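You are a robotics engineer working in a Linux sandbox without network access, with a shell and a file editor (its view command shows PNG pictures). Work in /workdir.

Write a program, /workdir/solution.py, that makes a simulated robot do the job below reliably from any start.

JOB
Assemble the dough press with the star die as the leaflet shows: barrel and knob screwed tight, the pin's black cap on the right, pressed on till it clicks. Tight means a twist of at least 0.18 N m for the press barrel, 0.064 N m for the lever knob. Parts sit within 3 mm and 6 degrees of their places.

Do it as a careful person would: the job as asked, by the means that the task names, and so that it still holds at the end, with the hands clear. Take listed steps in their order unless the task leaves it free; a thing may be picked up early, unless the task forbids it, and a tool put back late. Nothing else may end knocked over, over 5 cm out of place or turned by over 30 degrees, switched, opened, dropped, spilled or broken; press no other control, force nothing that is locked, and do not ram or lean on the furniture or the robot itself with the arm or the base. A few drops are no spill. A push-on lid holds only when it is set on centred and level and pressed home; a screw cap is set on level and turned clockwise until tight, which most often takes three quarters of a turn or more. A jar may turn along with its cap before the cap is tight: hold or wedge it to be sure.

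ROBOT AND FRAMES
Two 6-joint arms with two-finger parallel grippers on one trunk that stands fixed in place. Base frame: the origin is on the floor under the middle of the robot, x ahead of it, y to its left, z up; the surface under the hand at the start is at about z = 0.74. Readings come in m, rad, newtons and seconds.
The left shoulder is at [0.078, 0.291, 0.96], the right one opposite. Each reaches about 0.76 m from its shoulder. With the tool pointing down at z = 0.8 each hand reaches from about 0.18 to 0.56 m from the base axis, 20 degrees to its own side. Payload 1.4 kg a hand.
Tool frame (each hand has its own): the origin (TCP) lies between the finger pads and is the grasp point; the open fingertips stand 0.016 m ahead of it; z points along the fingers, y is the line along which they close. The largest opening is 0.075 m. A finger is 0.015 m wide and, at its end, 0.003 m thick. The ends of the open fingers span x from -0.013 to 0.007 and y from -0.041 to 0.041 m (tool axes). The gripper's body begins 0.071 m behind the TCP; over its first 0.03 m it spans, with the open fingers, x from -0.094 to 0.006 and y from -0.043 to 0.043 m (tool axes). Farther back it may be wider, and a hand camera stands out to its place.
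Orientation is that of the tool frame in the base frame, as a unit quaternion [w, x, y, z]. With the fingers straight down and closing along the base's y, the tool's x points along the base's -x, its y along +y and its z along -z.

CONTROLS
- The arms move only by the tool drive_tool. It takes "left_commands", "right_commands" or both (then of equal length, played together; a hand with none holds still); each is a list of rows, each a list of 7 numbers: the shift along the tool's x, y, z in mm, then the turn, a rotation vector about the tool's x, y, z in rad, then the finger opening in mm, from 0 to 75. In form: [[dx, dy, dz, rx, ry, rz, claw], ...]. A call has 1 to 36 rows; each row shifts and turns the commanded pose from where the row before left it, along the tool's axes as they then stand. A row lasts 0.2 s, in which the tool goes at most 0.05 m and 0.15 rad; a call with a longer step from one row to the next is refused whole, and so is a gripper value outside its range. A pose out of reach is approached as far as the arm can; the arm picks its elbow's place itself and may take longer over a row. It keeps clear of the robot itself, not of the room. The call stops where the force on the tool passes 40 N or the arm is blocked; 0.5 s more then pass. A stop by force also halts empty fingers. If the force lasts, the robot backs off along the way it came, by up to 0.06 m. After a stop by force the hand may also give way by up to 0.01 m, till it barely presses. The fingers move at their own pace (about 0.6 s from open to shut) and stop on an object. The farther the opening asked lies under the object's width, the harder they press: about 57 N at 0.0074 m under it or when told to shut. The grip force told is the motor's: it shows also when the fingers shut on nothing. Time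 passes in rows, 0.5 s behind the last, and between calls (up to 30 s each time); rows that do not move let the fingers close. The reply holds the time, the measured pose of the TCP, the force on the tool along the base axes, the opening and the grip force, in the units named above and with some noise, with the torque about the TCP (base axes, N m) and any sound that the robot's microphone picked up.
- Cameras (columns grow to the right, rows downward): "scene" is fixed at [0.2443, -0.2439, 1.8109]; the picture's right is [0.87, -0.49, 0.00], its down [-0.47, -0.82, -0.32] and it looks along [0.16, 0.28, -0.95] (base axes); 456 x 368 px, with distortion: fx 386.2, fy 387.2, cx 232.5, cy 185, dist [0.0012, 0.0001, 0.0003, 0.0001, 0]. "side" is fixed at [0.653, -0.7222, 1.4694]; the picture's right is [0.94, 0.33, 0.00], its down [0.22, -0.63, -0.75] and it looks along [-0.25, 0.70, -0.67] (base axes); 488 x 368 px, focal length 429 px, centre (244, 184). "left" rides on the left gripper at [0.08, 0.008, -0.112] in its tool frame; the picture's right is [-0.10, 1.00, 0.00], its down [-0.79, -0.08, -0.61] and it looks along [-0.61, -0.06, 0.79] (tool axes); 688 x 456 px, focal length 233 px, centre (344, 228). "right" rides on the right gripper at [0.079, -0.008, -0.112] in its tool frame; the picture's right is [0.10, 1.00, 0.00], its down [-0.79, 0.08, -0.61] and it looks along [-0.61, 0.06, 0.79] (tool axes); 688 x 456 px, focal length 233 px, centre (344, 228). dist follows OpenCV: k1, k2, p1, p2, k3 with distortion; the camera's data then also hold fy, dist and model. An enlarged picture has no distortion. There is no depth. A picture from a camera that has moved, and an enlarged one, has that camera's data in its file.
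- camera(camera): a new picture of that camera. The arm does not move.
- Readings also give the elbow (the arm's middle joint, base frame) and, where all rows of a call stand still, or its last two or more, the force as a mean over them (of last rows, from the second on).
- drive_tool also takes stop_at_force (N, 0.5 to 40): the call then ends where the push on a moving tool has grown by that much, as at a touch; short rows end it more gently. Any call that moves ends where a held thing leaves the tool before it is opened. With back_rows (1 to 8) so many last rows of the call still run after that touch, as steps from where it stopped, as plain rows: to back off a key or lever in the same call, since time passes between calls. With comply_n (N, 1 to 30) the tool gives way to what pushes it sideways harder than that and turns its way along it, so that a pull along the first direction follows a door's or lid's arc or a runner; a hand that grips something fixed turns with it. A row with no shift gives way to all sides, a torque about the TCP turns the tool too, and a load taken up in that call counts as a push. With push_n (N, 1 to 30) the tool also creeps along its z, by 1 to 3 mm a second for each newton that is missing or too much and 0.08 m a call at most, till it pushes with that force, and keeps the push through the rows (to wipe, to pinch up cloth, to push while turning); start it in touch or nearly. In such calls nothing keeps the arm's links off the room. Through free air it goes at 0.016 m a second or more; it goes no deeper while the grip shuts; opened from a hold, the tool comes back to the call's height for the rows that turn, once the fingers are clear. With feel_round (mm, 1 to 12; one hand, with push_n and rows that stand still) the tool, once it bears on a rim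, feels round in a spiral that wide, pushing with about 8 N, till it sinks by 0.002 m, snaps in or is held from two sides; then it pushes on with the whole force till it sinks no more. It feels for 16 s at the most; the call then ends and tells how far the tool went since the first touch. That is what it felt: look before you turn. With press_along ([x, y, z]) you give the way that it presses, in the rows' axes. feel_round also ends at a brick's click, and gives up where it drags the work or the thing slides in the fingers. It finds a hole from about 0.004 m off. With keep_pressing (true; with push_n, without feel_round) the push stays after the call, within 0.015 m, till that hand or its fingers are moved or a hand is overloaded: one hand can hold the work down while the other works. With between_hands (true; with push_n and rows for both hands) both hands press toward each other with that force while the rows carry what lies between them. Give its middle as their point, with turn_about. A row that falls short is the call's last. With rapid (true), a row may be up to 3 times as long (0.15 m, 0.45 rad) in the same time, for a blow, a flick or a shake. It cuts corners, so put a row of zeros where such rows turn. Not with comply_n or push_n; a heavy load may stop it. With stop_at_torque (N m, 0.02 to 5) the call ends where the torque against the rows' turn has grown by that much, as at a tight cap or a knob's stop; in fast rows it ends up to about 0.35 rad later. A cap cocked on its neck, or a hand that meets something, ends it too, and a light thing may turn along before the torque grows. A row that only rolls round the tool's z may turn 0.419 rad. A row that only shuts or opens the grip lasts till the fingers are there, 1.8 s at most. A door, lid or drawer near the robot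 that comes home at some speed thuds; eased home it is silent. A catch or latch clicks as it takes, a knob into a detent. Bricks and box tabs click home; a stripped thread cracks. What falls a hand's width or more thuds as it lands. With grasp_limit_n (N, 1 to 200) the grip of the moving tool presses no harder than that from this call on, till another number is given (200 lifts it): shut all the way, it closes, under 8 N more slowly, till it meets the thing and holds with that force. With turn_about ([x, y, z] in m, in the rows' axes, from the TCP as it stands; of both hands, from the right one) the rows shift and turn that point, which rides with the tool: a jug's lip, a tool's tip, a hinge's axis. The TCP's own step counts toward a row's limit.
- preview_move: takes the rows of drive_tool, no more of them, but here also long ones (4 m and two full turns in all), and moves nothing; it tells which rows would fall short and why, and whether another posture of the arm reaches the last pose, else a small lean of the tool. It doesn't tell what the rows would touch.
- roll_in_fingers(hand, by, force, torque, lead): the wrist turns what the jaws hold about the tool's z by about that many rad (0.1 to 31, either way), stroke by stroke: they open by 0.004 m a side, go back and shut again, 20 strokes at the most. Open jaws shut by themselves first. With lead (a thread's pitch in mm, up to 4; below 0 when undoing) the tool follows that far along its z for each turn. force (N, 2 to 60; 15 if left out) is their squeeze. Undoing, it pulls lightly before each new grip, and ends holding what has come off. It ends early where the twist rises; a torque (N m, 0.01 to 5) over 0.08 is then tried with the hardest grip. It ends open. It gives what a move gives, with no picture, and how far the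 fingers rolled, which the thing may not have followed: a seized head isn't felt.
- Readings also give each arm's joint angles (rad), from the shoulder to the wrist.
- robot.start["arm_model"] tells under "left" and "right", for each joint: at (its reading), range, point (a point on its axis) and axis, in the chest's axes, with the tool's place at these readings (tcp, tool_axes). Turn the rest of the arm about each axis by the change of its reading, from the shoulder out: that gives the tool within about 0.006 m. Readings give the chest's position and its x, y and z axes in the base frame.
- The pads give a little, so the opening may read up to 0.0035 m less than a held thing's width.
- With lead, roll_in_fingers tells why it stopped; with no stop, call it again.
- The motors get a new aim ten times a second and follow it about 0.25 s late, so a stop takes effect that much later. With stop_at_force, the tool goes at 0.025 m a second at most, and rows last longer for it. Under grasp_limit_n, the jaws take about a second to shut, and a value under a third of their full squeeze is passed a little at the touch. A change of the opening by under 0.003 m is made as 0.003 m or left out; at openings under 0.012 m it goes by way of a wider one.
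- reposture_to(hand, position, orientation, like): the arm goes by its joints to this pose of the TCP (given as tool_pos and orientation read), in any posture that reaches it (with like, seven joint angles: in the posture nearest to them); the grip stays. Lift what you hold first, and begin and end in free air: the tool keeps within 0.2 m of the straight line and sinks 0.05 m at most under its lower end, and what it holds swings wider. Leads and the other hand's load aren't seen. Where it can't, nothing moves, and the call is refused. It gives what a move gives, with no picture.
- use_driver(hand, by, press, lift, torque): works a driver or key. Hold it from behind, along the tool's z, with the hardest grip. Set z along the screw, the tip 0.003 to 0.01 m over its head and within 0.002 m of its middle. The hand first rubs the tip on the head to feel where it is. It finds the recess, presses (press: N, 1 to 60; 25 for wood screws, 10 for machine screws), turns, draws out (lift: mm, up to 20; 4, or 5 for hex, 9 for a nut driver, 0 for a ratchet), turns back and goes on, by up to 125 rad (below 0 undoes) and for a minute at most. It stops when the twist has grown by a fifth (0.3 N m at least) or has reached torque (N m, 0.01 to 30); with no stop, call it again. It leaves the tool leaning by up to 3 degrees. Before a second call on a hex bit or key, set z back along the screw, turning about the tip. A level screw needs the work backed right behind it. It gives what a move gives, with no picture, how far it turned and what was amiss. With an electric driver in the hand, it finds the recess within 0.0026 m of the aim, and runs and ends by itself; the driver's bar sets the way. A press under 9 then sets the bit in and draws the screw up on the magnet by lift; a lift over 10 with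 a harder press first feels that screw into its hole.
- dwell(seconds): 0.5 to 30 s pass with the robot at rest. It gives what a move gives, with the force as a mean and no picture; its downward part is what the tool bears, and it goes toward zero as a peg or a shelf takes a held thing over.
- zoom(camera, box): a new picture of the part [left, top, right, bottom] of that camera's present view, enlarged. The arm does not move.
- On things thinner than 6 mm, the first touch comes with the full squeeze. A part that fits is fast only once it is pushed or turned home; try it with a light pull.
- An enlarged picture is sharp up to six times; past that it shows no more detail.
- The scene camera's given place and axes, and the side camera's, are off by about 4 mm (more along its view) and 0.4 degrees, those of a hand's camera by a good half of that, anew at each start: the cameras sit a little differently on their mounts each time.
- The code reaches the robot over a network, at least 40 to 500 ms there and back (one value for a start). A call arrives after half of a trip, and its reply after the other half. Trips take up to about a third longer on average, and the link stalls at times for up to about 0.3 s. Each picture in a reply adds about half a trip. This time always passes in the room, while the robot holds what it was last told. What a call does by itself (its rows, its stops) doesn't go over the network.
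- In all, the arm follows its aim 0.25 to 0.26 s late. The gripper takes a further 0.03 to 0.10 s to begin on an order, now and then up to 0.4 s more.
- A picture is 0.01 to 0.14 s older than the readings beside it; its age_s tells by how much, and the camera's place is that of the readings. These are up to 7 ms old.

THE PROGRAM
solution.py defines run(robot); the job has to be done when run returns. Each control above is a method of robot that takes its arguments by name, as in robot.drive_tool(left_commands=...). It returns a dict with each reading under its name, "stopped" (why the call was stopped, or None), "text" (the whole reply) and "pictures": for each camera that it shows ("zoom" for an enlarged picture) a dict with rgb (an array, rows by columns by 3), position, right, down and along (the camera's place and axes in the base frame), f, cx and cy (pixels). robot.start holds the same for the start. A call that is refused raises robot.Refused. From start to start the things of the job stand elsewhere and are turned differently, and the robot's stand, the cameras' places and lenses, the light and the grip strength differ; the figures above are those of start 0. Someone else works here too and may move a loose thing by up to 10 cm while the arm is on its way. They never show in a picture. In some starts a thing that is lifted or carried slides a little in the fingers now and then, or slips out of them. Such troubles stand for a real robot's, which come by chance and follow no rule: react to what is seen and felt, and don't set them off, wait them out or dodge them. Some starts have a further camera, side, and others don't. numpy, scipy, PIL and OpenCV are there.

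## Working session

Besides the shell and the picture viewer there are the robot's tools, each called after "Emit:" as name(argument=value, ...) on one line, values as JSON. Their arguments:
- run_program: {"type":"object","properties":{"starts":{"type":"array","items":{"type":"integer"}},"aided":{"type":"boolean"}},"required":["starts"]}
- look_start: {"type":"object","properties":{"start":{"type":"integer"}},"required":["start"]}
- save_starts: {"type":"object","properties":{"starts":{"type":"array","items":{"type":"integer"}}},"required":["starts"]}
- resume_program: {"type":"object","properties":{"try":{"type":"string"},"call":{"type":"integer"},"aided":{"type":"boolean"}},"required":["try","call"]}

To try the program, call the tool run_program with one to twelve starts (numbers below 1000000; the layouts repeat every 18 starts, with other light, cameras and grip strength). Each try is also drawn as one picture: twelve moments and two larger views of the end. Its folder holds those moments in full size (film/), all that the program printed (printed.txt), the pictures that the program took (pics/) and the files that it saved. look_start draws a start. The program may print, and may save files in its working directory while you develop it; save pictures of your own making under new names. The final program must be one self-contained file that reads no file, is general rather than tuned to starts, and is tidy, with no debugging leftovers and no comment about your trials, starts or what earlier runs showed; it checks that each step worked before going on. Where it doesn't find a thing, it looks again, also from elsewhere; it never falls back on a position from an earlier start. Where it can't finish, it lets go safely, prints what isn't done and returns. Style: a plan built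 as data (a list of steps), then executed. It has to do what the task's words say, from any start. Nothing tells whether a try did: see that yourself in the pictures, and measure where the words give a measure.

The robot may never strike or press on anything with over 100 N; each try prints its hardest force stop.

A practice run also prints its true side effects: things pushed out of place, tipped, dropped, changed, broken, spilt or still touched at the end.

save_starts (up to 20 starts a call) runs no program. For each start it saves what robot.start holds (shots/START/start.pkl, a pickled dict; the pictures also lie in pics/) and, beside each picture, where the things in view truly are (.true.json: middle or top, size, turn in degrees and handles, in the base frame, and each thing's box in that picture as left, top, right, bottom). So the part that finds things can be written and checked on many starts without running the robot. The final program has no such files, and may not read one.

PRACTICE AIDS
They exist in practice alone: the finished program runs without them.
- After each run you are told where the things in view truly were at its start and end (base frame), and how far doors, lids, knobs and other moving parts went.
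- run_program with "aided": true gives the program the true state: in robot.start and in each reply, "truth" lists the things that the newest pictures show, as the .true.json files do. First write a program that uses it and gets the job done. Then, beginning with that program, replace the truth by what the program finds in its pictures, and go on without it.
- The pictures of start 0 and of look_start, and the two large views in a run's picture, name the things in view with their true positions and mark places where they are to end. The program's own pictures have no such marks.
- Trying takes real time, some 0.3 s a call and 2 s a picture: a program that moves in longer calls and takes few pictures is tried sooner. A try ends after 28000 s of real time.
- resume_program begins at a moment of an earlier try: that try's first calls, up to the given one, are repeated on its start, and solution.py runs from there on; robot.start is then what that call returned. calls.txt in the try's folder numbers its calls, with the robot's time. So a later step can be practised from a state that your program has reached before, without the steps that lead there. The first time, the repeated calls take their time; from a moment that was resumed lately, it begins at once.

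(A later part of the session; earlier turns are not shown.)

```bash
cd /workdir; cat src/e_vision.py src/f_arms.py
```

```text
# ---------------------------------------------------------------- pictures

# Each paint as log(red / green), log(blue / green) and log brightness, all relative to the table top.
PAINTS = {"table": (0.0, 0.0, 0.0), "wood": (0.36, -0.5, -0.25), "white": (0.15, -0.11, 0.15),
          "rust": (0.9, -1.0, -1.0), "orange": (0.78, -0.9, -0.35), "yellow": (0.3, -1.4, -0.3),
          "green": (-0.55, -0.52, -0.8), "red": (1.22, -0.1, -0.75), "blue": (-0.55, 0.5, -0.65),
          "purple": (0.47, 0.55, -0.4), "black": (0.1, -0.05, -1.45), "steel": (0.15, -0.1, -0.3),
          "hand": (0.1, -0.05, -1.1)}
PAINT_INDEX = {name: i for i, name in enumerate(PAINTS)}
PAINT_VALUES = np.array(list(PAINTS.values()))
GREY = np.array([0.13, -0.09])
TABLE_COLOUR = np.array([-0.15, 0.1, 5.05])


def colour_features(rgb):
    log = np.log(rgb + 8.0)
    return np.stack([log[..., 0] - log[..., 1], log[..., 2] - log[..., 1], log.mean(-1)], -1)


def table_colour(rgb):
    """The commonest light, bluish colour of a picture."""
    f = colour_features(cv2.blur(rgb.astype(np.float32), (5, 5))[::3, ::3]).reshape(-1, 3)
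    blueness = f[:, 1] - f[:, 0]
    f = f[(blueness > 0.08) & (blueness < 0.5) & (f[:, 0] < 0) & (f[:, 2] > 4.2)]
    if len(f) < 300:
        return TABLE_COLOUR
    blueness = f[:, 1] - f[:, 0]
    return np.median(f[blueness > np.percentile(blueness, 40)], 0)


def likeness(features, paint, palest=0.35):
    """From 0 to 1: how well colours (relative to the table) agree with paints, which gloss pales and shade darkens."""
    tint, wanted = features[..., :2] - GREY, paint[..., :2] - GREY
    square = (wanted ** 2).sum(-1)
    share = np.clip((tint * wanted).sum(-1) / np.maximum(square, 1e-6), palest, 1.5)
    off = ((tint - share[..., None] * wanted) ** 2).sum(-1) / (0.09 + 0.15 * share * np.sqrt(square)) ** 2
    light = np.maximum(np.abs(features[..., 2] - paint[..., 2] + 0.25) - 0.7, 0)
    return np.exp(-0.5 * (off + (light / 0.3) ** 2))


class View:
    """A picture with its pinhole camera; at is the camera's pose (x right, y down, z along)."""

    def __init__(self, picture, table=None):
        self.rgb = picture["rgb"].astype(np.float32)
        axes = np.array([picture["right"], picture["down"], picture["along"]]).T
        self.at = pose(Rotation.from_matrix(axes).as_matrix(), 1000 * np.array(picture["position"]))
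        self.f = np.array([picture["f"], picture.get("fy", picture["f"])])
        self.centre = np.array([picture["cx"], picture["cy"]]) - 0.5
        self.size = np.array(self.rgb.shape[1::-1])
        self.table = table_colour(self.rgb) if table is None else table

    @property
    def eye(self):
        return self.at[:3, 3]

    def pixels(self, points):
        p = carry(invert(self.at), points)
        return self.centre + self.f * p[..., :2] / np.maximum(p[..., 2:], 1.0)

    def rays(self, pixels):
        p = (np.asarray(pixels, float) - self.centre) / self.f
        return unit(np.concatenate([p, np.ones_like(p[..., :1])], -1)) @ self.at[:3, :3].T

    def at_height(self, pixels, z):
        rays = self.rays(pixels)
        return self.eye + rays * ((z - self.eye[2]) / np.minimum(rays[..., 2:], -1e-3))

    def inside(self, pixels, border=3):
        return ((pixels > border) & (pixels < self.size - 1 - border)).all(-1)

    def sample(self, pixels):
        return cv2.remap(self.rgb, pixels.astype(np.float32), None, cv2.INTER_LINEAR, borderMode=cv2.BORDER_REPLICATE)

    def features(self, rgb):
        return colour_features(rgb) - self.table

    def cast(self, bodies, pixels):
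        """For each pixel the distance to the nearest of the bodies' shapes, that shape's number and its paint."""
        rays = self.rays(pixels)
        depth, number, paint = np.full(len(rays), np.inf), np.full(len(rays), -1), np.zeros(len(rays), int)
        numbers = itertools.count()
        for body in bodies:
            eye, local = carry(invert(body.at), self.eye), rays @ body.at[:3, :3]
            for shape, index in zip(body.shapes, numbers):
                middle = shape.corners.mean(0)
                room = ((middle - eye) ** 2).sum() - ((shape.corners - middle) ** 2).sum(1).max()
                near = np.flatnonzero(local @ (middle - eye) > (np.sqrt(room) if room > 0 else -np.inf))
                if len(near):
                    t = shape.hit(eye, local[near])
                    first = near[t < depth[near]]
                    depth[first], number[first], paint[first] = t[t < depth[near]], index, PAINT_INDEX[shape.paint]
        return depth, number, paint

    def cover(self, body, others):
        """How well the picture has a body's colours where it should show, and the share of it that should."""
        pixels = self.pixels(body.corners())
        low, high = np.clip(pixels.min(0), -self.size, 2 * self.size), np.clip(pixels.max(0), -self.size, 2 * self.size)
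        grid = np.stack(np.meshgrid(*np.linspace(low, high, 30).T), -1).reshape(-1, 2)
        whole = (self.cast([body], grid)[1] >= 0).sum()
        _, number, paint = self.cast([body] + others, grid)
        shown = (number >= 0) & (number < len(body.shapes)) & self.inside(grid)
        if shown.sum() < 5:
            return 0.0, 0.0
        features = self.features(self.sample(grid[None, shown])[0])
        return float(likeness(features, PAINT_VALUES[paint[shown]]).mean()), shown.sum() / whole


class Outline:
    """The edges of a body that a view should show, and how strongly the picture has them at offsets beside."""

    def __init__(self, view, body, others, reach, spacing=4.0):
        eye = carry(invert(body.at), view.eye)
        step = max(spacing * np.linalg.norm(body.corners().mean(0) - view.eye) / view.f[0], 0.6)
        points, tangents, owners = map(np.concatenate, zip(*[(p, t, np.full(len(p), i)) for i, shape in enumerate(body.shapes)
                                                             for p, t in shape.edges(eye, step)]))
        world = carry(body.at, points)
        pixels = view.pixels(world)
        normals = unit(view.pixels(carry(body.at, points + 0.1 * tangents)) - pixels)[:, ::-1] * [1, -1]
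        keep = view.inside(pixels) & ((world - view.eye) @ view.at[:3, 2] > 20)
        points, world, pixels, normals, owners = points[keep], world[keep], pixels[keep], normals[keep], owners[keep]
        depth, number, paint = (found.reshape(3, -1) for found in
                                view.cast([body] + others, np.concatenate([pixels + k * normals for k in (-2.5, 0, 2.5)])))
        ahead, own = np.linalg.norm(world - view.eye, axis=1) - depth, number == owners
        convex, smooth = np.array([(isinstance(shape, Convex), shape.smooth) for shape in body.shapes])[owners].T
        keep = ((ahead[1] < 1.0) | (own[1] & convex)) & ((ahead < 6) | own).all(0) & own.any(0) & ~(smooth & own.all(0))
        self.view, self.reach = view, reach
        self.points, self.pixels, self.normals = points[keep], pixels[keep], normals[keep]
        self.paints = paint[[0, 2]][:, keep]
        self.worth = np.where(self.paints[0] == self.paints[1], 0.3, 1.0)
        self.scores, self.offsets = self.search() if keep.any() else np.zeros((2, 0, 2 * reach + 1))

    def search(self):
        steps = np.arange(-self.reach - 3, self.reach + 4)
        line = self.pixels[:, None] + steps[:, None] * self.normals[:, None]
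        tangents = self.normals[:, None, ::-1] * [1, -1]
        rgb = np.mean([self.view.sample(line + k * tangents) for k in (-2, -1, 0, 1, 2)], 0)
        slope = np.linalg.norm(rgb[:, 2:] - rgb[:, :-2], axis=2)
        before, peak, after = slope[:, 1:-3], slope[:, 2:-2], slope[:, 3:-1]
        offsets = steps[3:-3] + np.clip(0.5 * (after - before) / np.maximum(2 * peak - before - after, 1e-3), -0.5, 0.5)
        features = self.view.features(0.5 * (rgb[:, 1:] + rgb[:, :-1]))
        a, b = features[:, :-5], features[:, 5:]
        paint_a, paint_b = PAINT_VALUES[self.paints][:, :, None]
        fits = [np.where((index == 0)[:, None], np.maximum(likeness(f, p), 0.7 * (1 - likeness(f, other))), likeness(f, p, 0.2))
                for index, f, p, other in ((self.paints[0], a, paint_a, paint_b), (self.paints[1], b, paint_b, paint_a))]
        wanted = paint_b - paint_a
        wanted[..., 2] *= np.where(np.linalg.norm(wanted[..., :2], axis=-1) < 0.45, 0.2, 0.0)
        change = ((b - a) * [1, 1, 0.3] * unit(wanted)).sum(2) / (0.05 + 0.15 * np.linalg.norm(wanted, axis=-1))
        contrast = np.where((self.worth < 1)[:, None], np.abs(b - a)[..., 2] / 0.08, change)
        scores = (0.25 + 0.75 * np.sqrt(fits[0] * fits[1])) * np.clip(contrast, 0, 1) * peak / (peak + 5)
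        scores *= peak / np.maximum(cv2.dilate(peak, np.ones((1, 7))), 1e-3)
        return scores * (peak >= before) * (peak > after) * self.view.inside(line[:, 3:-3], 1), offsets

    def moved(self, at):
        """How far the edges lie from where they were sought if the body is at this pose."""
        return ((self.view.pixels(carry(at, self.points)) - self.pixels) * self.normals).sum(1)

    def rates(self, at, modes):
        base = self.moved(at)
        return np.stack([(self.moved(at @ step_pose(0.01 * mode)) - base) * 100 for mode in modes], 1)

    def nearest(self, moved, width):
        gaps = self.offsets - moved[:, None]
        merit = self.scores * np.exp(-0.5 * (gaps / width) ** 2)
        best = np.arange(len(gaps)), merit.argmax(1)
        return gaps[best], merit[best]


def freedom(shifts, turns, frame=None):
    """Ways a body may be off, one row for each: shifts (mm) and turns (degrees) about a frame given in the body's."""
    frame = np.eye(4) if frame is None else frame
    sizes = np.r_[np.broadcast_to(shifts, 3), np.broadcast_to(turns, 3) * DEG]
    return np.array([1000 * step_between(np.eye(4), frame @ step_pose(0.001 * row) @ invert(frame))
                     for row in np.diag(sizes) if row.any()])


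class Fit:
    """The pose at which a body's edges best meet those in some views."""

    def __init__(self, views, body, modes, others=(), search=True):
        self.views, self.shapes, self.modes, self.others = views, body.shapes, modes, list(others)
        self.guess, self.amounts, self.support, self.count = body.at, np.zeros(len(modes)), 0.0, 0
        self.covariance = np.eye(len(modes))
        if search:
            self.search()
        for reach, widths in ((8, (4, 3, 2, 2)), (5, (2, 1.5, 1.2, 1, 1))):
            self.refine(reach, widths)
        self.cover, self.shown = views[0].cover(Body(self.shapes, self.at), self.others)
        self.good = self.support > 0.42 and self.count > 15 and self.cover > 0.4

    @property
    def at(self):
        return self.guess @ step_pose(self.amounts @ self.modes)

    @property
    def remaining(self):
        return self.modes.T @ self.covariance @ self.modes

    def outlines(self, reach, spacing=4.0):
        found = [Outline(view, Body(self.shapes, self.at), self.others, reach, spacing) for view in self.views]
        return [o for o in found if len(o.points) > 3]

    def search(self):
        """Tries many poses within the body's freedom, in rounds that close in on the best."""
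        rng = np.random.default_rng(0)
        for spread in (1.0, 0.4):
            outlines = self.outlines(36, 6.0)
            if not outlines:
                return
            rates = np.concatenate([o.rates(self.at, self.modes) for o in outlines])
            scores = np.concatenate([o.scores * o.worth[:, None] for o in outlines]).astype(np.float32)
            scores = np.pad(scores, ((0, 0), (12, 12)))
            tries, typical = np.zeros((1, len(self.modes))), np.sqrt((rates ** 2).sum(1).mean())
            for size in spread * np.array([1.0, 0.4, 0.15]):
                blur = float(np.clip(0.2 * size * typical, 1.2, 4.0))
                soft = cv2.GaussianBlur(scores, (0, 1), blur) * blur * 2.5
                tries = np.r_[tries, tries[rng.integers(len(tries), size=1500)] + size * rng.normal(size=(1500, len(self.modes)))]
                columns = np.clip(np.rint(tries @ rates.T).astype(int) + 48, 0, 96)
                merit = np.minimum(soft, 0.8)[np.arange(len(soft)), columns].mean(1)
                tries = tries[np.argsort(0.004 * ((tries + self.amounts) ** 2).sum(1) - merit)[:12]]
            self.amounts = self.amounts + tries[0]

    def refine(self, reach, widths):
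        outlines = self.outlines(reach)
        if not outlines:
            self.support = 0.0
            return
        rates = np.concatenate([o.rates(self.at, self.modes) for o in outlines])
        worth = np.concatenate([o.worth for o in outlines])
        for width in widths:
            gaps, merit = map(np.concatenate, zip(*[o.nearest(o.moved(self.at), width) for o in outlines]))
            weights = merit * worth / (1.5 * width) ** 2
            self.covariance = np.linalg.inv(rates.T @ (rates * weights[:, None]) + np.eye(len(self.modes)))
            self.amounts = self.amounts + self.covariance @ (rates.T @ (weights * gaps) - self.amounts)
        self.support, self.count = float(np.average(np.minimum(merit / 0.4, 1), weights=worth)), len(worth)


# ---------------------------------------------------------------- where the hands truly are

def root(covariance):
    """Rows whose sum, each taken a normally distributed number of times, has this covariance."""
    return np.linalg.cholesky(covariance).T


def spread(shifts, turns_in_degrees):
    return np.diag(np.r_[np.broadcast_to(shifts, 3), np.broadcast_to(turns_in_degrees, 3) * DEG] ** 2)


class Calibration:
    """A Kalman filter for what the readings miss, fed by views of the stand.

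    For each arm it holds the joints' offsets and gains, the foot's place and the camera's mount; then the stand's place.
    """
    ARM_SPREAD = np.r_[np.array([1, 1, 1, 2.5, 2, 2.5]) * DEG, [0.012] * 6, 6, 6, 3, 2.2, 2.2, 2.2, [0.25 * DEG] * 3]
    TYPICAL_JOINTS = np.array([0, 0.7, -0.2, 0.8, 0, 0])
    SLICES = {"left": slice(0, 21), "right": slice(21, 42)}

    def __init__(self):
        self.state = np.zeros(45)
        self.covariance = np.diag(np.r_[self.ARM_SPREAD, self.ARM_SPREAD, 0, 0, 0] ** 2)

    def frames(self, hand, joints, state=None):
        own = (self.state if state is None else state)[self.SLICES[hand]]
        true_joints = joints + own[:6] + own[6:12] * (joints - self.TYPICAL_JOINTS)
        return [shift(*own[12:15]) @ frame for frame in joint_frames(hand, true_joints)]

    def joints(self, hand, tool):
        """What the joints read when the tool truly is at this pose."""
        own = self.state[self.SLICES[hand]]
        return (joints_for(hand, shift(*-own[12:15]) @ tool) - own[:6] + own[6:12] * self.TYPICAL_JOINTS) / (1 + own[6:12])

    def camera(self, arm, state=None):
        own = (self.state if state is None else state)[self.SLICES[arm.hand]]
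        return self.frames(arm.hand, arm.joints, state)[-1] @ arm.mount @ step_pose(own[15:21])

    def set_stand(self, at, doubt):
        self.state[42:] = at[0, 3], at[1, 3], yaw_of(at)
        self.covariance[42:], self.covariance[:, 42:] = 0, 0
        self.doubt_stand(doubt)

    def doubt_stand(self, doubt):
        self.covariance[42:, 42:] += np.diag([doubt, doubt, doubt / 100]) ** 2

    def stand(self, state=None):
        return on_table(*(self.state if state is None else state)[42:])

    def rates(self, sight):
        """How a pose in a camera's frame, given as a function of the state, changes with the state."""
        base = sight(self.state)
        return np.array([step_between(base, sight(self.state + step)) for step in 1e-4 * np.eye(45)]).T * 1e4

    def doubt(self, sight):
        rates = self.rates(sight)
        return rates @ self.covariance @ rates.T + spread(0.7, 0.2)

    def learn(self, sight, seen, doubt, remaining):
        """Takes in a seen pose, whose covariance was doubt before the fit and is remaining after it."""
        rates, before = self.rates(sight), self.state
        gain = self.covariance @ rates.T @ np.linalg.inv(doubt)
        for _ in range(3):
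            self.state = before + gain @ (step_between(sight(self.state), seen) + rates @ (self.state - before))
        self.covariance = self.covariance - gain @ (doubt - remaining) @ gain.T


# ---------------------------------------------------------------- the arms

OPEN = 75.0
STIFFNESS = np.array([80, 80, 80, 10, 10, 10])
# How far a joint trails its aim through friction.
TRAIL = np.array([8, 13, 13, 11, 10, 8]) / 1000
SWAYS = unit([way for way in itertools.product((-2, -1, 0, 1, 2), repeat=3) if way > (0, 0, 0)])


def reading_pose(reply, hand):
    w, x, y, z = reply[hand + "_orientation"]
    return pose(Rotation.from_quat([x, y, z, w]).as_matrix(), 1000 * np.array(reply[hand + "_tool_pos"]))


class Arm:
    """An arm's readings, the joint angles it was last told (aim), and the part that it holds, in the tool frame."""

    def __init__(self, hand, start, calibration):
        self.hand, self.calibration = hand, calibration
        self.read(start)
        self.aim, self.claw, self.part, self.width, self.load = self.joints, OPEN, None, 0.0, None
        self.mount = invert(reading_pose(start, hand)) @ View(start["pictures"][hand]).at

    def read(self, reply):
        self.joints = joints_for(self.hand, reading_pose(reply, self.hand))
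        self.gap = 1000 * reply[self.hand + "_finger_gap"]
        self.force, self.torque = np.array(reply[self.hand + "_force"]), np.array(reply[self.hand + "_torque"])

    @property
    def tool(self):
        return self.calibration.frames(self.hand, self.joints)[-1]

    @property
    def goal(self):
        return self.calibration.frames(self.hand, self.aim)[-1]

    def joints_for(self, tool):
        return self.calibration.joints(self.hand, tool)

    def balls(self, joints, gap=None, load=None):
        """For a stack of postures, the balls that cover the arm, its hand and a load."""
        frames = self.calibration.frames(self.hand, np.atleast_2d(joints))
        carried = hand_balls(max(self.gap, self.claw) if gap is None else gap)
        carried = carried if load is None else np.r_[carried, load.balls()]
        return np.concatenate([carry_balls(frames[-1], carried), link_balls(frames)], 1)

    def gaps(self, balls):
        """The free space between each ball and this arm."""
        own = self.balls(self.joints, load=self.load)[0]
        own = np.r_[own[own[:, 3] > 5], own[own[:, 3] <= 5][::5] + [0, 0, 0, 5]]
        out, reach = np.full(len(balls), ROOMY), balls[:, 3:] + 50 + ROOMY
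        near = np.flatnonzero(((balls[:, :3] > own[:, :3].min(0) - reach) & (balls[:, :3] < own[:, :3].max(0) + reach)).all(1))
        if len(near):
            out[near] = np.minimum((cdist(balls[near, :3], own[:, :3]) - own[:, 3]).min(1) - balls[near, 3], ROOMY)
        return out

    def line(self, tool, pace=10.0, start=None, about=(0, 0, 0)):
        """Postures, one a row, that take a point of the tool straight to its place at that pose, pace mm a row."""
        a, b = (self.goal if start is None else start) @ shift(*about), tool @ shift(*about)
        step = step_between(a, b)
        count = int(max(np.linalg.norm(step[:3]), 250 * np.linalg.norm(step[3:])) / pace) + 1
        return self.joints_for(np.array([a @ step_pose(step * (i + 1) / count) for i in range(count)]) @ invert(shift(*about)))

    def rocked(self, path, sway=0.016, fade=False, about=(0, 0, 8)):
        """A path with a slight rocking about a point of the tool laid over it, which keeps all joints free of friction."""
        rates = jacobian(self.hand, path[-1], carry(tool_at(self.hand, path[-1]), about))
        ways = np.linalg.solve(rates, np.c_[0 * SWAYS, SWAYS].T).T
        way = ways[(np.abs(ways).min(1) / np.abs(ways).max(1)).argmax()]
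        sizes = (-1) ** np.arange(len(path)) * (1 - np.arange(len(path)) / len(path) * fade)
        return np.r_[path + sizes[:, None] * (sway * way / np.abs(way).max() * 1.5 + 1.25 * np.sign(way) * TRAIL), path[-1:]]

    def strain(self, force, about=(0, 0, 0), torque=(0, 0, 0)):
        """How far the aim has to lie beyond the joints for a point of the tool to exert a force (base axes)."""
        rates = jacobian(self.hand, self.joints, carry(tool_at(self.hand, self.joints), about))
        return rates.T @ np.r_[force, torque] / STIFFNESS

    def rows(self, path, claw):
        tools = tool_at(self.hand, np.r_[[self.aim], path])
        return [[*map(float, step_between(a, b)), float(claw)] for a, b in zip(tools, tools[1:])]


def eased(hand, postures, pace):
    """Postures, one a row, that lead through the given ones with a soft start and stop, at most pace mm a row."""
    fine = np.concatenate([postures[:1]] + [np.linspace(a, b, 13)[1:] for a, b in zip(postures, postures[1:])])
    tools = tool_at(hand, fine)
    steps = np.array([step_between(a, b) for a, b in zip(tools, tools[1:])])
    lengths = np.maximum(np.linalg.norm(steps[:, :3], axis=1), 330 * np.linalg.norm(steps[:, 3:], axis=1))
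    way = np.r_[0, np.cumsum(lengths + 1e-6)]
    speeds = np.ones(int(way[-1] / pace) + 2)
    speeds[[0, -1]] = 0.5
    marks = np.cumsum(speeds) / speeds.sum() * way[-1]
    return np.stack([np.interp(marks, way, column) for column in fine.T], 1)
```

```bash
cd /workdir; cat src/g_cell.py src/h_grips.py
```

```text
# ---------------------------------------------------------------- moving and looking

class Cell:
    """The robot and what it knows of the things before it."""

    def __init__(self, robot):
        self.robot, self.calibration = robot, Calibration()
        self.arms = {hand: Arm(hand, robot.start, self.calibration) for hand in SIDES}
        self.table_colours = {name: View(picture).table for name, picture in robot.start["pictures"].items()}
        self.loose, self.mounted, self.clutter = {}, {}, []
        self.random, self.heard = np.random.default_rng(0), ""

    @property
    def stand(self):
        return self.calibration.stand()

    def other(self, arm):
        return next(other for other in self.arms.values() if other is not arm)

    def bodies(self, without=()):
        """The parts that no hand holds. Loose ones are known in the base frame, mounted ones in the stand's."""
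        poses = {"stand": self.stand, **self.loose, **{name: self.stand @ at for name, at in self.mounted.items()}}
        held = [arm.part for arm in self.arms.values()]
        return [Body(SHAPES[name], at) for name, at in poses.items() if name not in without and name not in held]

    def clearance(self, arm, joints, gap=None, load=None, without=(), alone=False):
        """For each posture, the free space to the things around and that to the table."""
        balls = arm.balls(joints, gap, load)
        flat = balls.reshape(-1, 4)
        things = self.bodies(without) + self.clutter + [ROOM] + ([] if alone else [self.other(arm)])
        gaps = np.min([thing.gaps(flat) for thing in things], 0).reshape(balls.shape[:2])
        return gaps.min(1), (balls[..., 2] - balls[..., 3]).min(1) - TABLE_Z

    # ------------------------------------------------------------ moves

    def drive(self, paths, **options):
        """Plays postures for one arm or both, a row each; returns why it was stopped, if it was."""
        count = max(map(len, paths.values()))
        paths = {arm: np.r_[path, np.repeat(path[-1:], count - len(path), 0)] for arm, path in paths.items()}
        if any(joint_room(path).min() < -0.1 for path in paths.values()):
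            raise Trouble("a move leads out of reach")
        for first in range(0, count, 36):
            pieces = {arm: path[first:first + 36] for arm, path in paths.items()}
            reply = self.robot.drive_tool(**{arm.hand + "_commands": arm.rows(piece, arm.claw) for arm, piece in pieces.items()},
                                          **options)
            self.take_in(reply)
            for arm, piece in pieces.items():
                arm.aim = arm.joints if reply["stopped"] else piece[-1]
            if reply["stopped"]:
                return reply["stopped"]
        return None

    def take_in(self, reply):
        self.heard += reply["text"]
        for arm in self.arms.values():
            if arm.hand + "_tool_pos" in reply:
                arm.read(reply)

    def move(self, arm, path, **options):
        stopped = self.drive({arm: np.asarray(path)}, **options)
        if stopped:
            raise Trouble(f"the {arm.hand} arm was stopped: {stopped}")

    def settle(self, arm, tool=None, pace=12.0, within=None, about=(0, 0, 8)):
        """Goes straight to a pose and rocks the joints free there; what is left of the error is taken as the aim's."""
        tool = arm.goal if tool is None else tool
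        for _ in range(3):
            path = arm.line(tool, pace)
            self.move(arm, np.r_[path[:-1], arm.rocked(np.tile(path[-1], (8, 1)), fade=True, about=about)])
            arm.aim = arm.aim + 0.7 * (arm.joints - arm.aim)
            if within is None or np.linalg.norm(carry(arm.tool, about) - carry(tool, about)) < within:
                break

    def set_claw(self, arm, claw, **options):
        arm.claw = claw
        self.drive({arm: np.array([arm.aim])}, **options)

    def is_free(self, arm, postures, ends):
        """Whether a path keeps its distance, which may be less near its ends."""
        path = np.r_[postures[:1], eased(arm.hand, postures, 14.0)]
        if joint_room(path).min() < min(0.02, joint_room(postures[[0, -1]]).min() - 1e-6):
            return False
        way = 14.0 * np.arange(len(path))
        need = np.minimum(np.minimum(ends[0] + 0.1 * way, ends[1] + 0.1 * way[::-1]) - 3, 16)
        return all((np.minimum(*self.clearance(arm, path[i::4], load=arm.load)) >= need[i::4]).all()
                   for i in range(min(4, len(path))))

    def route(self, arm, goal):
        """Postures to pass through on a free way to a goal posture."""
        ends = np.minimum(*self.clearance(arm, np.array([arm.aim, goal]), load=arm.load))
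        if self.is_free(arm, np.array([arm.aim, goal]), ends):
            return np.array([arm.aim, goal])
        for count, size in ((1, 0.12), (2, 0.12), (1, 0.3), (2, 0.25), (3, 0.3), (2, 0.5)):
            shares = np.sort(self.random.uniform(-0.1, 1.1, (150, count, 1)), 1).clip(0, 1)
            vias = arm.aim + shares * (goal - arm.aim) + size * (self.random.normal(size=(150, count, 6)) - [0, 0.8, 0, 0.6, 0, 0])
            routes = sorted((np.r_[[arm.aim], via, [goal]] for via in vias if joint_room(via).min() > 0.05),
                            key=lambda postures: np.linalg.norm(np.diff(postures, axis=0) * [2, 2, 1.5, 1, 1, 0.7], axis=1).sum())
            for postures in routes[:70]:
                if (np.minimum(*self.clearance(arm, postures[1:-1], load=arm.load)).min() > 18
                        and self.is_free(arm, postures, ends)):
                    return postures
        raise Trouble(f"no free way for the {arm.hand} arm")

    def travel(self, arm, tool, pace=42.0):
        goal = arm.joints_for(tool)
        if joint_room(goal) < 0:
            raise Trouble("a place is out of reach")
        self.move(arm, eased(arm.hand, self.route(arm, goal), pace))

    # ------------------------------------------------------------ looks

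    def picture(self, camera, whole=None, points=None, most=3.0):
        """A new view from a camera; given its whole view and some points, enlarged on these."""
        if points is not None:
            pixels = whole.pixels(points)
            low, high = np.clip(pixels.min(0), 0, whole.size), np.clip(pixels.max(0), 0, whole.size)
            size = whole.size * max(((high - low) / whole.size).max(), 1 / most)
            if size[0] < 0.85 * whole.size[0]:
                corner = np.clip((low + high - size) / 2, 0, whole.size - size)
                box = [int(v) for v in (*corner, *(corner + size))]
                return View(self.robot.zoom(camera=camera, box=box)["pictures"]["zoom"], self.table_colours[camera])
        return View(self.robot.camera(camera=camera)["pictures"][camera], self.table_colours[camera])

    def blank_view(self, arm):
        view = View(self.robot.start["pictures"][arm.hand], self.table_colours[arm.hand])
        view.at = self.calibration.camera(arm)
        return view

    def look(self, arm, bodies=None, margin=12.0, most=3.0):
        """A view from a hand's camera, enlarged on some bodies."""
        points = None
        if bodies:
            corners = np.concatenate([body.corners() for body in bodies])
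            points = np.concatenate([corners + step for step in margin * np.r_[np.eye(3), -np.eye(3)]])
        view = self.picture(arm.hand, self.blank_view(arm), points, most)
        view.at = self.calibration.camera(arm)
        return view

    def hiding(self, without):
        """All that may hide a part from a camera."""
        hands = [Body(hand_shapes(arm.gap), arm.tool) for arm in self.arms.values()]
        loads = [Body(arm.load.shapes, arm.tool @ arm.load.at) for arm in self.arms.values() if arm.load and arm.part not in without]
        return self.bodies(without) + hands + loads

    def sight(self, arm, view, shapes, place, own_doubt, without, least=0.0):
        """Fits shapes whose pose is a function of the calibration's state, and learns from it. Returns the pose or None."""
        def relative(state):
            return invert(self.calibration.camera(arm, state)) @ place(state)

        view.at = self.calibration.camera(arm)
        doubt = self.calibration.doubt(relative) + own_doubt
        fit = Fit([view], Body(shapes, place(self.calibration.state)), root(doubt), self.hiding(without))
        if not fit.good or fit.support < least:
            return None
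        seen = invert(view.at) @ fit.at
        self.calibration.learn(relative, seen, doubt, fit.remaining)
        view.at = self.calibration.camera(arm)
        return view.at @ seen

    def see_stand(self, arm, view=None):
        view = view or self.look(arm, [Body(SHAPES["stand"], self.stand)])
        return self.sight(arm, view, SHAPES["stand"], self.calibration.stand, spread(0.3, 0.2), ["stand"], 0.55)

    def see_loose(self, arm, name, doubt=5.0, view=None):
        at = self.loose[name]
        view = view or self.look(arm, [Body(SHAPES[name], at)], 2.5 * doubt + 6)
        middle = on_table(*Body(SHAPES[name], at).corners().mean(0)[:2])
        modes = freedom((doubt, doubt, 0), (0, 0, doubt), invert(at) @ middle)
        seen = self.sight(arm, view, SHAPES[name], lambda state: at, modes.T @ modes, [name])
        if seen is not None:
            moved = seen @ invert(at) @ middle
            self.loose[name] = on_table(*moved[:2, 3], yaw_of(moved)) @ invert(middle) @ at
        return seen

    def see_mounted(self, arm, name, at, shifts=2.0, tilts=2.0):
        """Where a part that should be at this pose in the stand's frame is seen to be, or None."""
        stand = self.see_stand(arm)
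        if stand is None:
            return None
        body = Body(SHAPES[name], stand @ at)
        view = self.look(arm, [body], 6 + 2 * np.max(shifts))
        fit = Fit([view], body, freedom(shifts, (tilts, tilts, tilts)), self.hiding([name]))
        return invert(stand) @ fit.at if fit.good else None

    def see_load(self, arm, view=None, doubt=1.0):
        """Measures how the held part sits in the fingers; False if it is not seen there."""
        body = Body(arm.load.shapes, arm.tool @ arm.load.at)
        view = view or self.look(arm, [body], 6 * doubt + 4, 5.0)
        view.at = self.calibration.camera(arm)
        modes = freedom(np.array([2 * doubt, 1.5, 2 * doubt]), (0.7, 2 * doubt, 0.7), invert(arm.load.at))
        fit = Fit([view], body, modes, self.hiding([arm.part]))
        if not fit.good:
            return False
        arm.load.at = invert(arm.tool) @ fit.at
        return True


# ---------------------------------------------------------------- how the parts are held

ROLLS = turns(EZ, np.arange(24) * -15 * DEG)
HOVER = 45.0


def holds(width, point, depth, tilts, liked=25, headings=(0,), dislike=0.0):
    """Ways to hold a part: the middle of the pads, depth along the fingers, meets a point of it."""
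    return [(shift(*point) @ down(heading * DEG, tilt * DEG) @ shift(2.5, 0, -depth), width, dislike + 0.003 * abs(tilt - liked))
            for tilt in tilts for heading in headings]


class Handling:
    """The ways to hold a part; those of makeshift only serve to shift it on the table."""

    def __init__(self, ways, makeshift=(), squeeze=30.0, lift=HOVER, spare=26.0, rolls=ROLLS):
        self.holds, self.widths, self.dislike = map(np.array, zip(*ways, *makeshift))
        self.proper = np.arange(len(self.holds)) < len(ways)
        self.squeeze, self.lift, self.rolls = squeeze, lift, rolls
        self.wide, self.slack = min(self.widths[0] + spare, OPEN), self.widths[0] + 12


HANDLING = {
    "dish": Handling(holds(54, (0, 0, 15), 9, range(0, 51, 10)), squeeze=15.0),
    "die": Handling(holds(43, (0, 0, 11), 11.5, range(0, 46, 5))),
    "barrel": Handling(holds(49.5, (0, 0, 50), 4, range(-60, 141, 10))
                       + holds(49.5, (0, 0, 46), 11, range(-60, 141, 10), dislike=0.05), spare=15.0),
    "piston": Handling(holds(24, (0, 0, 66), 6, range(0, 71, 10))),
    "lever": Handling([way for y in (0, 20, -20) for way in
                       holds(16, (0, y, 11.5), 9, range(-20, 41, 10), headings=(90, -90), dislike=0.001 * abs(y))],
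                      holds(8, STUD + 6 * EZ, 12, (15, 30), headings=range(0, 360, 30), dislike=0.25),
                      squeeze=45.0, rolls=ROLLS[:1]),
    "pin": Handling(holds(22, (0, 0, 63), 10, range(0, 56, 5)), squeeze=60.0, lift=60.0),
    "cap": Handling(holds(22, (0, 0, 11), 10, range(0, 46, 5)), squeeze=60.0),
    "knob": Handling(holds(34, (0, 0, 17), 7, range(0, 61, 10))),
    "nudge": Handling([(shift(0, -2.3, 10) @ down(90 * DEG, tilt * DEG) @ turn(EZ, roll * DEG) @ shift(z=-16), 0, 0.003 * abs(tilt - 40))
                       for tilt in range(25, 66, 10) for roll in (90, -90)], rolls=ROLLS[:1]),
}


def comfort(*postures):
    """A mark for a set of postures: positive if all of them keep clear of the joints' ends."""
    room = np.min([joint_room(joints) for joints in postures], 0)
    bent = np.nan_to_num(np.abs(postures[0][..., 4:]) @ [0.06, 0.04])
    return np.where(room > 0.07, 0.5 + np.minimum(room, 0.35) - bent, 0.0)


def rate_stances(cell, arm, tools, back, gap, without=(), tries=24):
    """Marks for tool poses (holds by rolls) that are reached along a line from back; 0 where one cannot be."""
    flat = tools.reshape(-1, 4, 4)
    postures = [arm.joints_for(shift(*back * share) @ flat) for share in (0, 0.4, 1)]
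    marks = comfort(*postures) * (carry_balls(flat, HAND_BALLS) @ [0, 0, 1, -1] > TABLE_Z).all(1)
    rank = np.argsort(np.argsort(-marks.reshape(tools.shape[:2]), 1), 1).ravel()
    marks[rank >= tries] = 0
    for joints in postures:
        left = np.flatnonzero(marks > 0)
        if len(left):
            around, above = cell.clearance(arm, joints[left], gap, without=without, alone=True)
            marks[left] = np.where((around > 2) & (above > 1), marks[left] - 0.012 * np.maximum(12 - around, 0) / 2, 0)
    return marks.reshape(tools.shape[:2])


class Stances:
    """For a part at a pose, the best tool pose and its mark for each arm and hold."""

    def __init__(self, cell, name, at, back, gap, without=(), tries=24):
        handling, self.at = HANDLING[name], at
        tools = at @ handling.rolls[None] @ handling.holds[:, None]
        marks = np.array([rate_stances(cell, arm, tools, np.asarray(back, float), gap, without, tries) for arm in cell.arms.values()])
        self.marks = np.where(marks.max(2) > 0, marks.max(2) - handling.dislike, 0)
        self.tools = tools[np.arange(len(tools)), marks.argmax(2)]


def lying(name, x, y, yaw):
    """The pose of a round part that lies on its side with its middle here and its top toward yaw."""
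    height, middle, tilt = LYING[name]
    return on_table(x, y, yaw) @ shift(z=height) @ turn(EY, tilt * DEG) @ shift(z=-middle)


LYING = {"barrel": (25.5, 35, 93)}


def free_spots(cell, name, radius):
    """Places where a part can be put down for a new grip: one near each arm and one between them."""
    grid = np.array(list(itertools.product(range(290, 561, 15), range(-330, 331, 15))), float)
    balls = np.c_[grid, np.full(len(grid), TABLE_Z + 12), np.full(len(grid), radius + 25.0)]
    room = np.min([thing.gaps(balls) for thing in cell.bodies([name]) + cell.clutter], 0)
    reach = np.array([np.hypot(grid[:, 0] - 60, grid[:, 1] - 300 * side) for side in SIDES.values()])
    strains = [np.abs(reach[0] - 350), np.abs(reach[1] - 350), reach.max(0) - 350]
    return [grid[np.argmax(np.minimum(room, 20) + 10 * np.minimum(room + 12, 0) - 0.25 * strain)] for strain in strains]


def resting_poses(cell, name):
    yaws = np.arange(0, 360, 20) * DEG
    if name == "lever":
        return [on_table(x, y, yaw) for x, y in free_spots(cell, name, 60) for yaw in yaws]
    spots = free_spots(cell, name, 35 if name == "barrel" else 22)
    poses = [on_table(x, y) for x, y in spots if name != "pin"]
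    return poses + [lying(name, x, y, yaw) for x, y in spots for yaw in yaws if name in LYING]


class Carry:
    """One arm's way with a part: the hold, the tool poses at both ends, and where it rests if this is not yet its seat."""

    def __init__(self, cell, name, start, end, marks, rest=None):
        index = np.unravel_index(marks.argmax(), marks.shape)
        self.name, self.arm, self.mark, self.rest = name, list(cell.arms.values())[index[0]], marks.max(), rest
        self.hold, self.width = HANDLING[name].holds[index[1]], HANDLING[name].widths[index[1]]
        self.start, self.end = start.tools[index], end.tools[index]


def plan_carry(cell, name, seat):
    """The next carry that brings a loose part to the stances at its seat, by way of up to two rests if need be."""
    handling = HANDLING[name]
    start = Stances(cell, name, cell.loose[name], handling.lift * EZ, handling.wide)
    onward = seat.marks * handling.proper
    best = Carry(cell, name, start, seat, np.minimum(start.marks, onward))
    if best.mark > 0.4:
        return best
    rests = [Stances(cell, name, at, HOVER * EZ, handling.wide, [name], tries=2) for at in resting_poses(cell, name)]
    rests = [rest for rest in rests if min(body.gaps(Body(SHAPES[name], rest.at).balls()).min()
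                                           for body in cell.bodies([name]) + cell.clutter) > 10]
    for _ in range(2):
        through = [np.minimum(rest.marks, np.minimum(rest.marks, onward).max()) * 0.75 for rest in rests]
        for rest, marks in zip(rests, through):
            best = max(best, Carry(cell, name, start, rest, np.minimum(start.marks, marks), rest.at), key=lambda c: c.mark)
        onward = np.max(through + [onward], 0)
    if best.mark <= 0:
        raise Trouble(f"no way to take the {name}")
    return best
```

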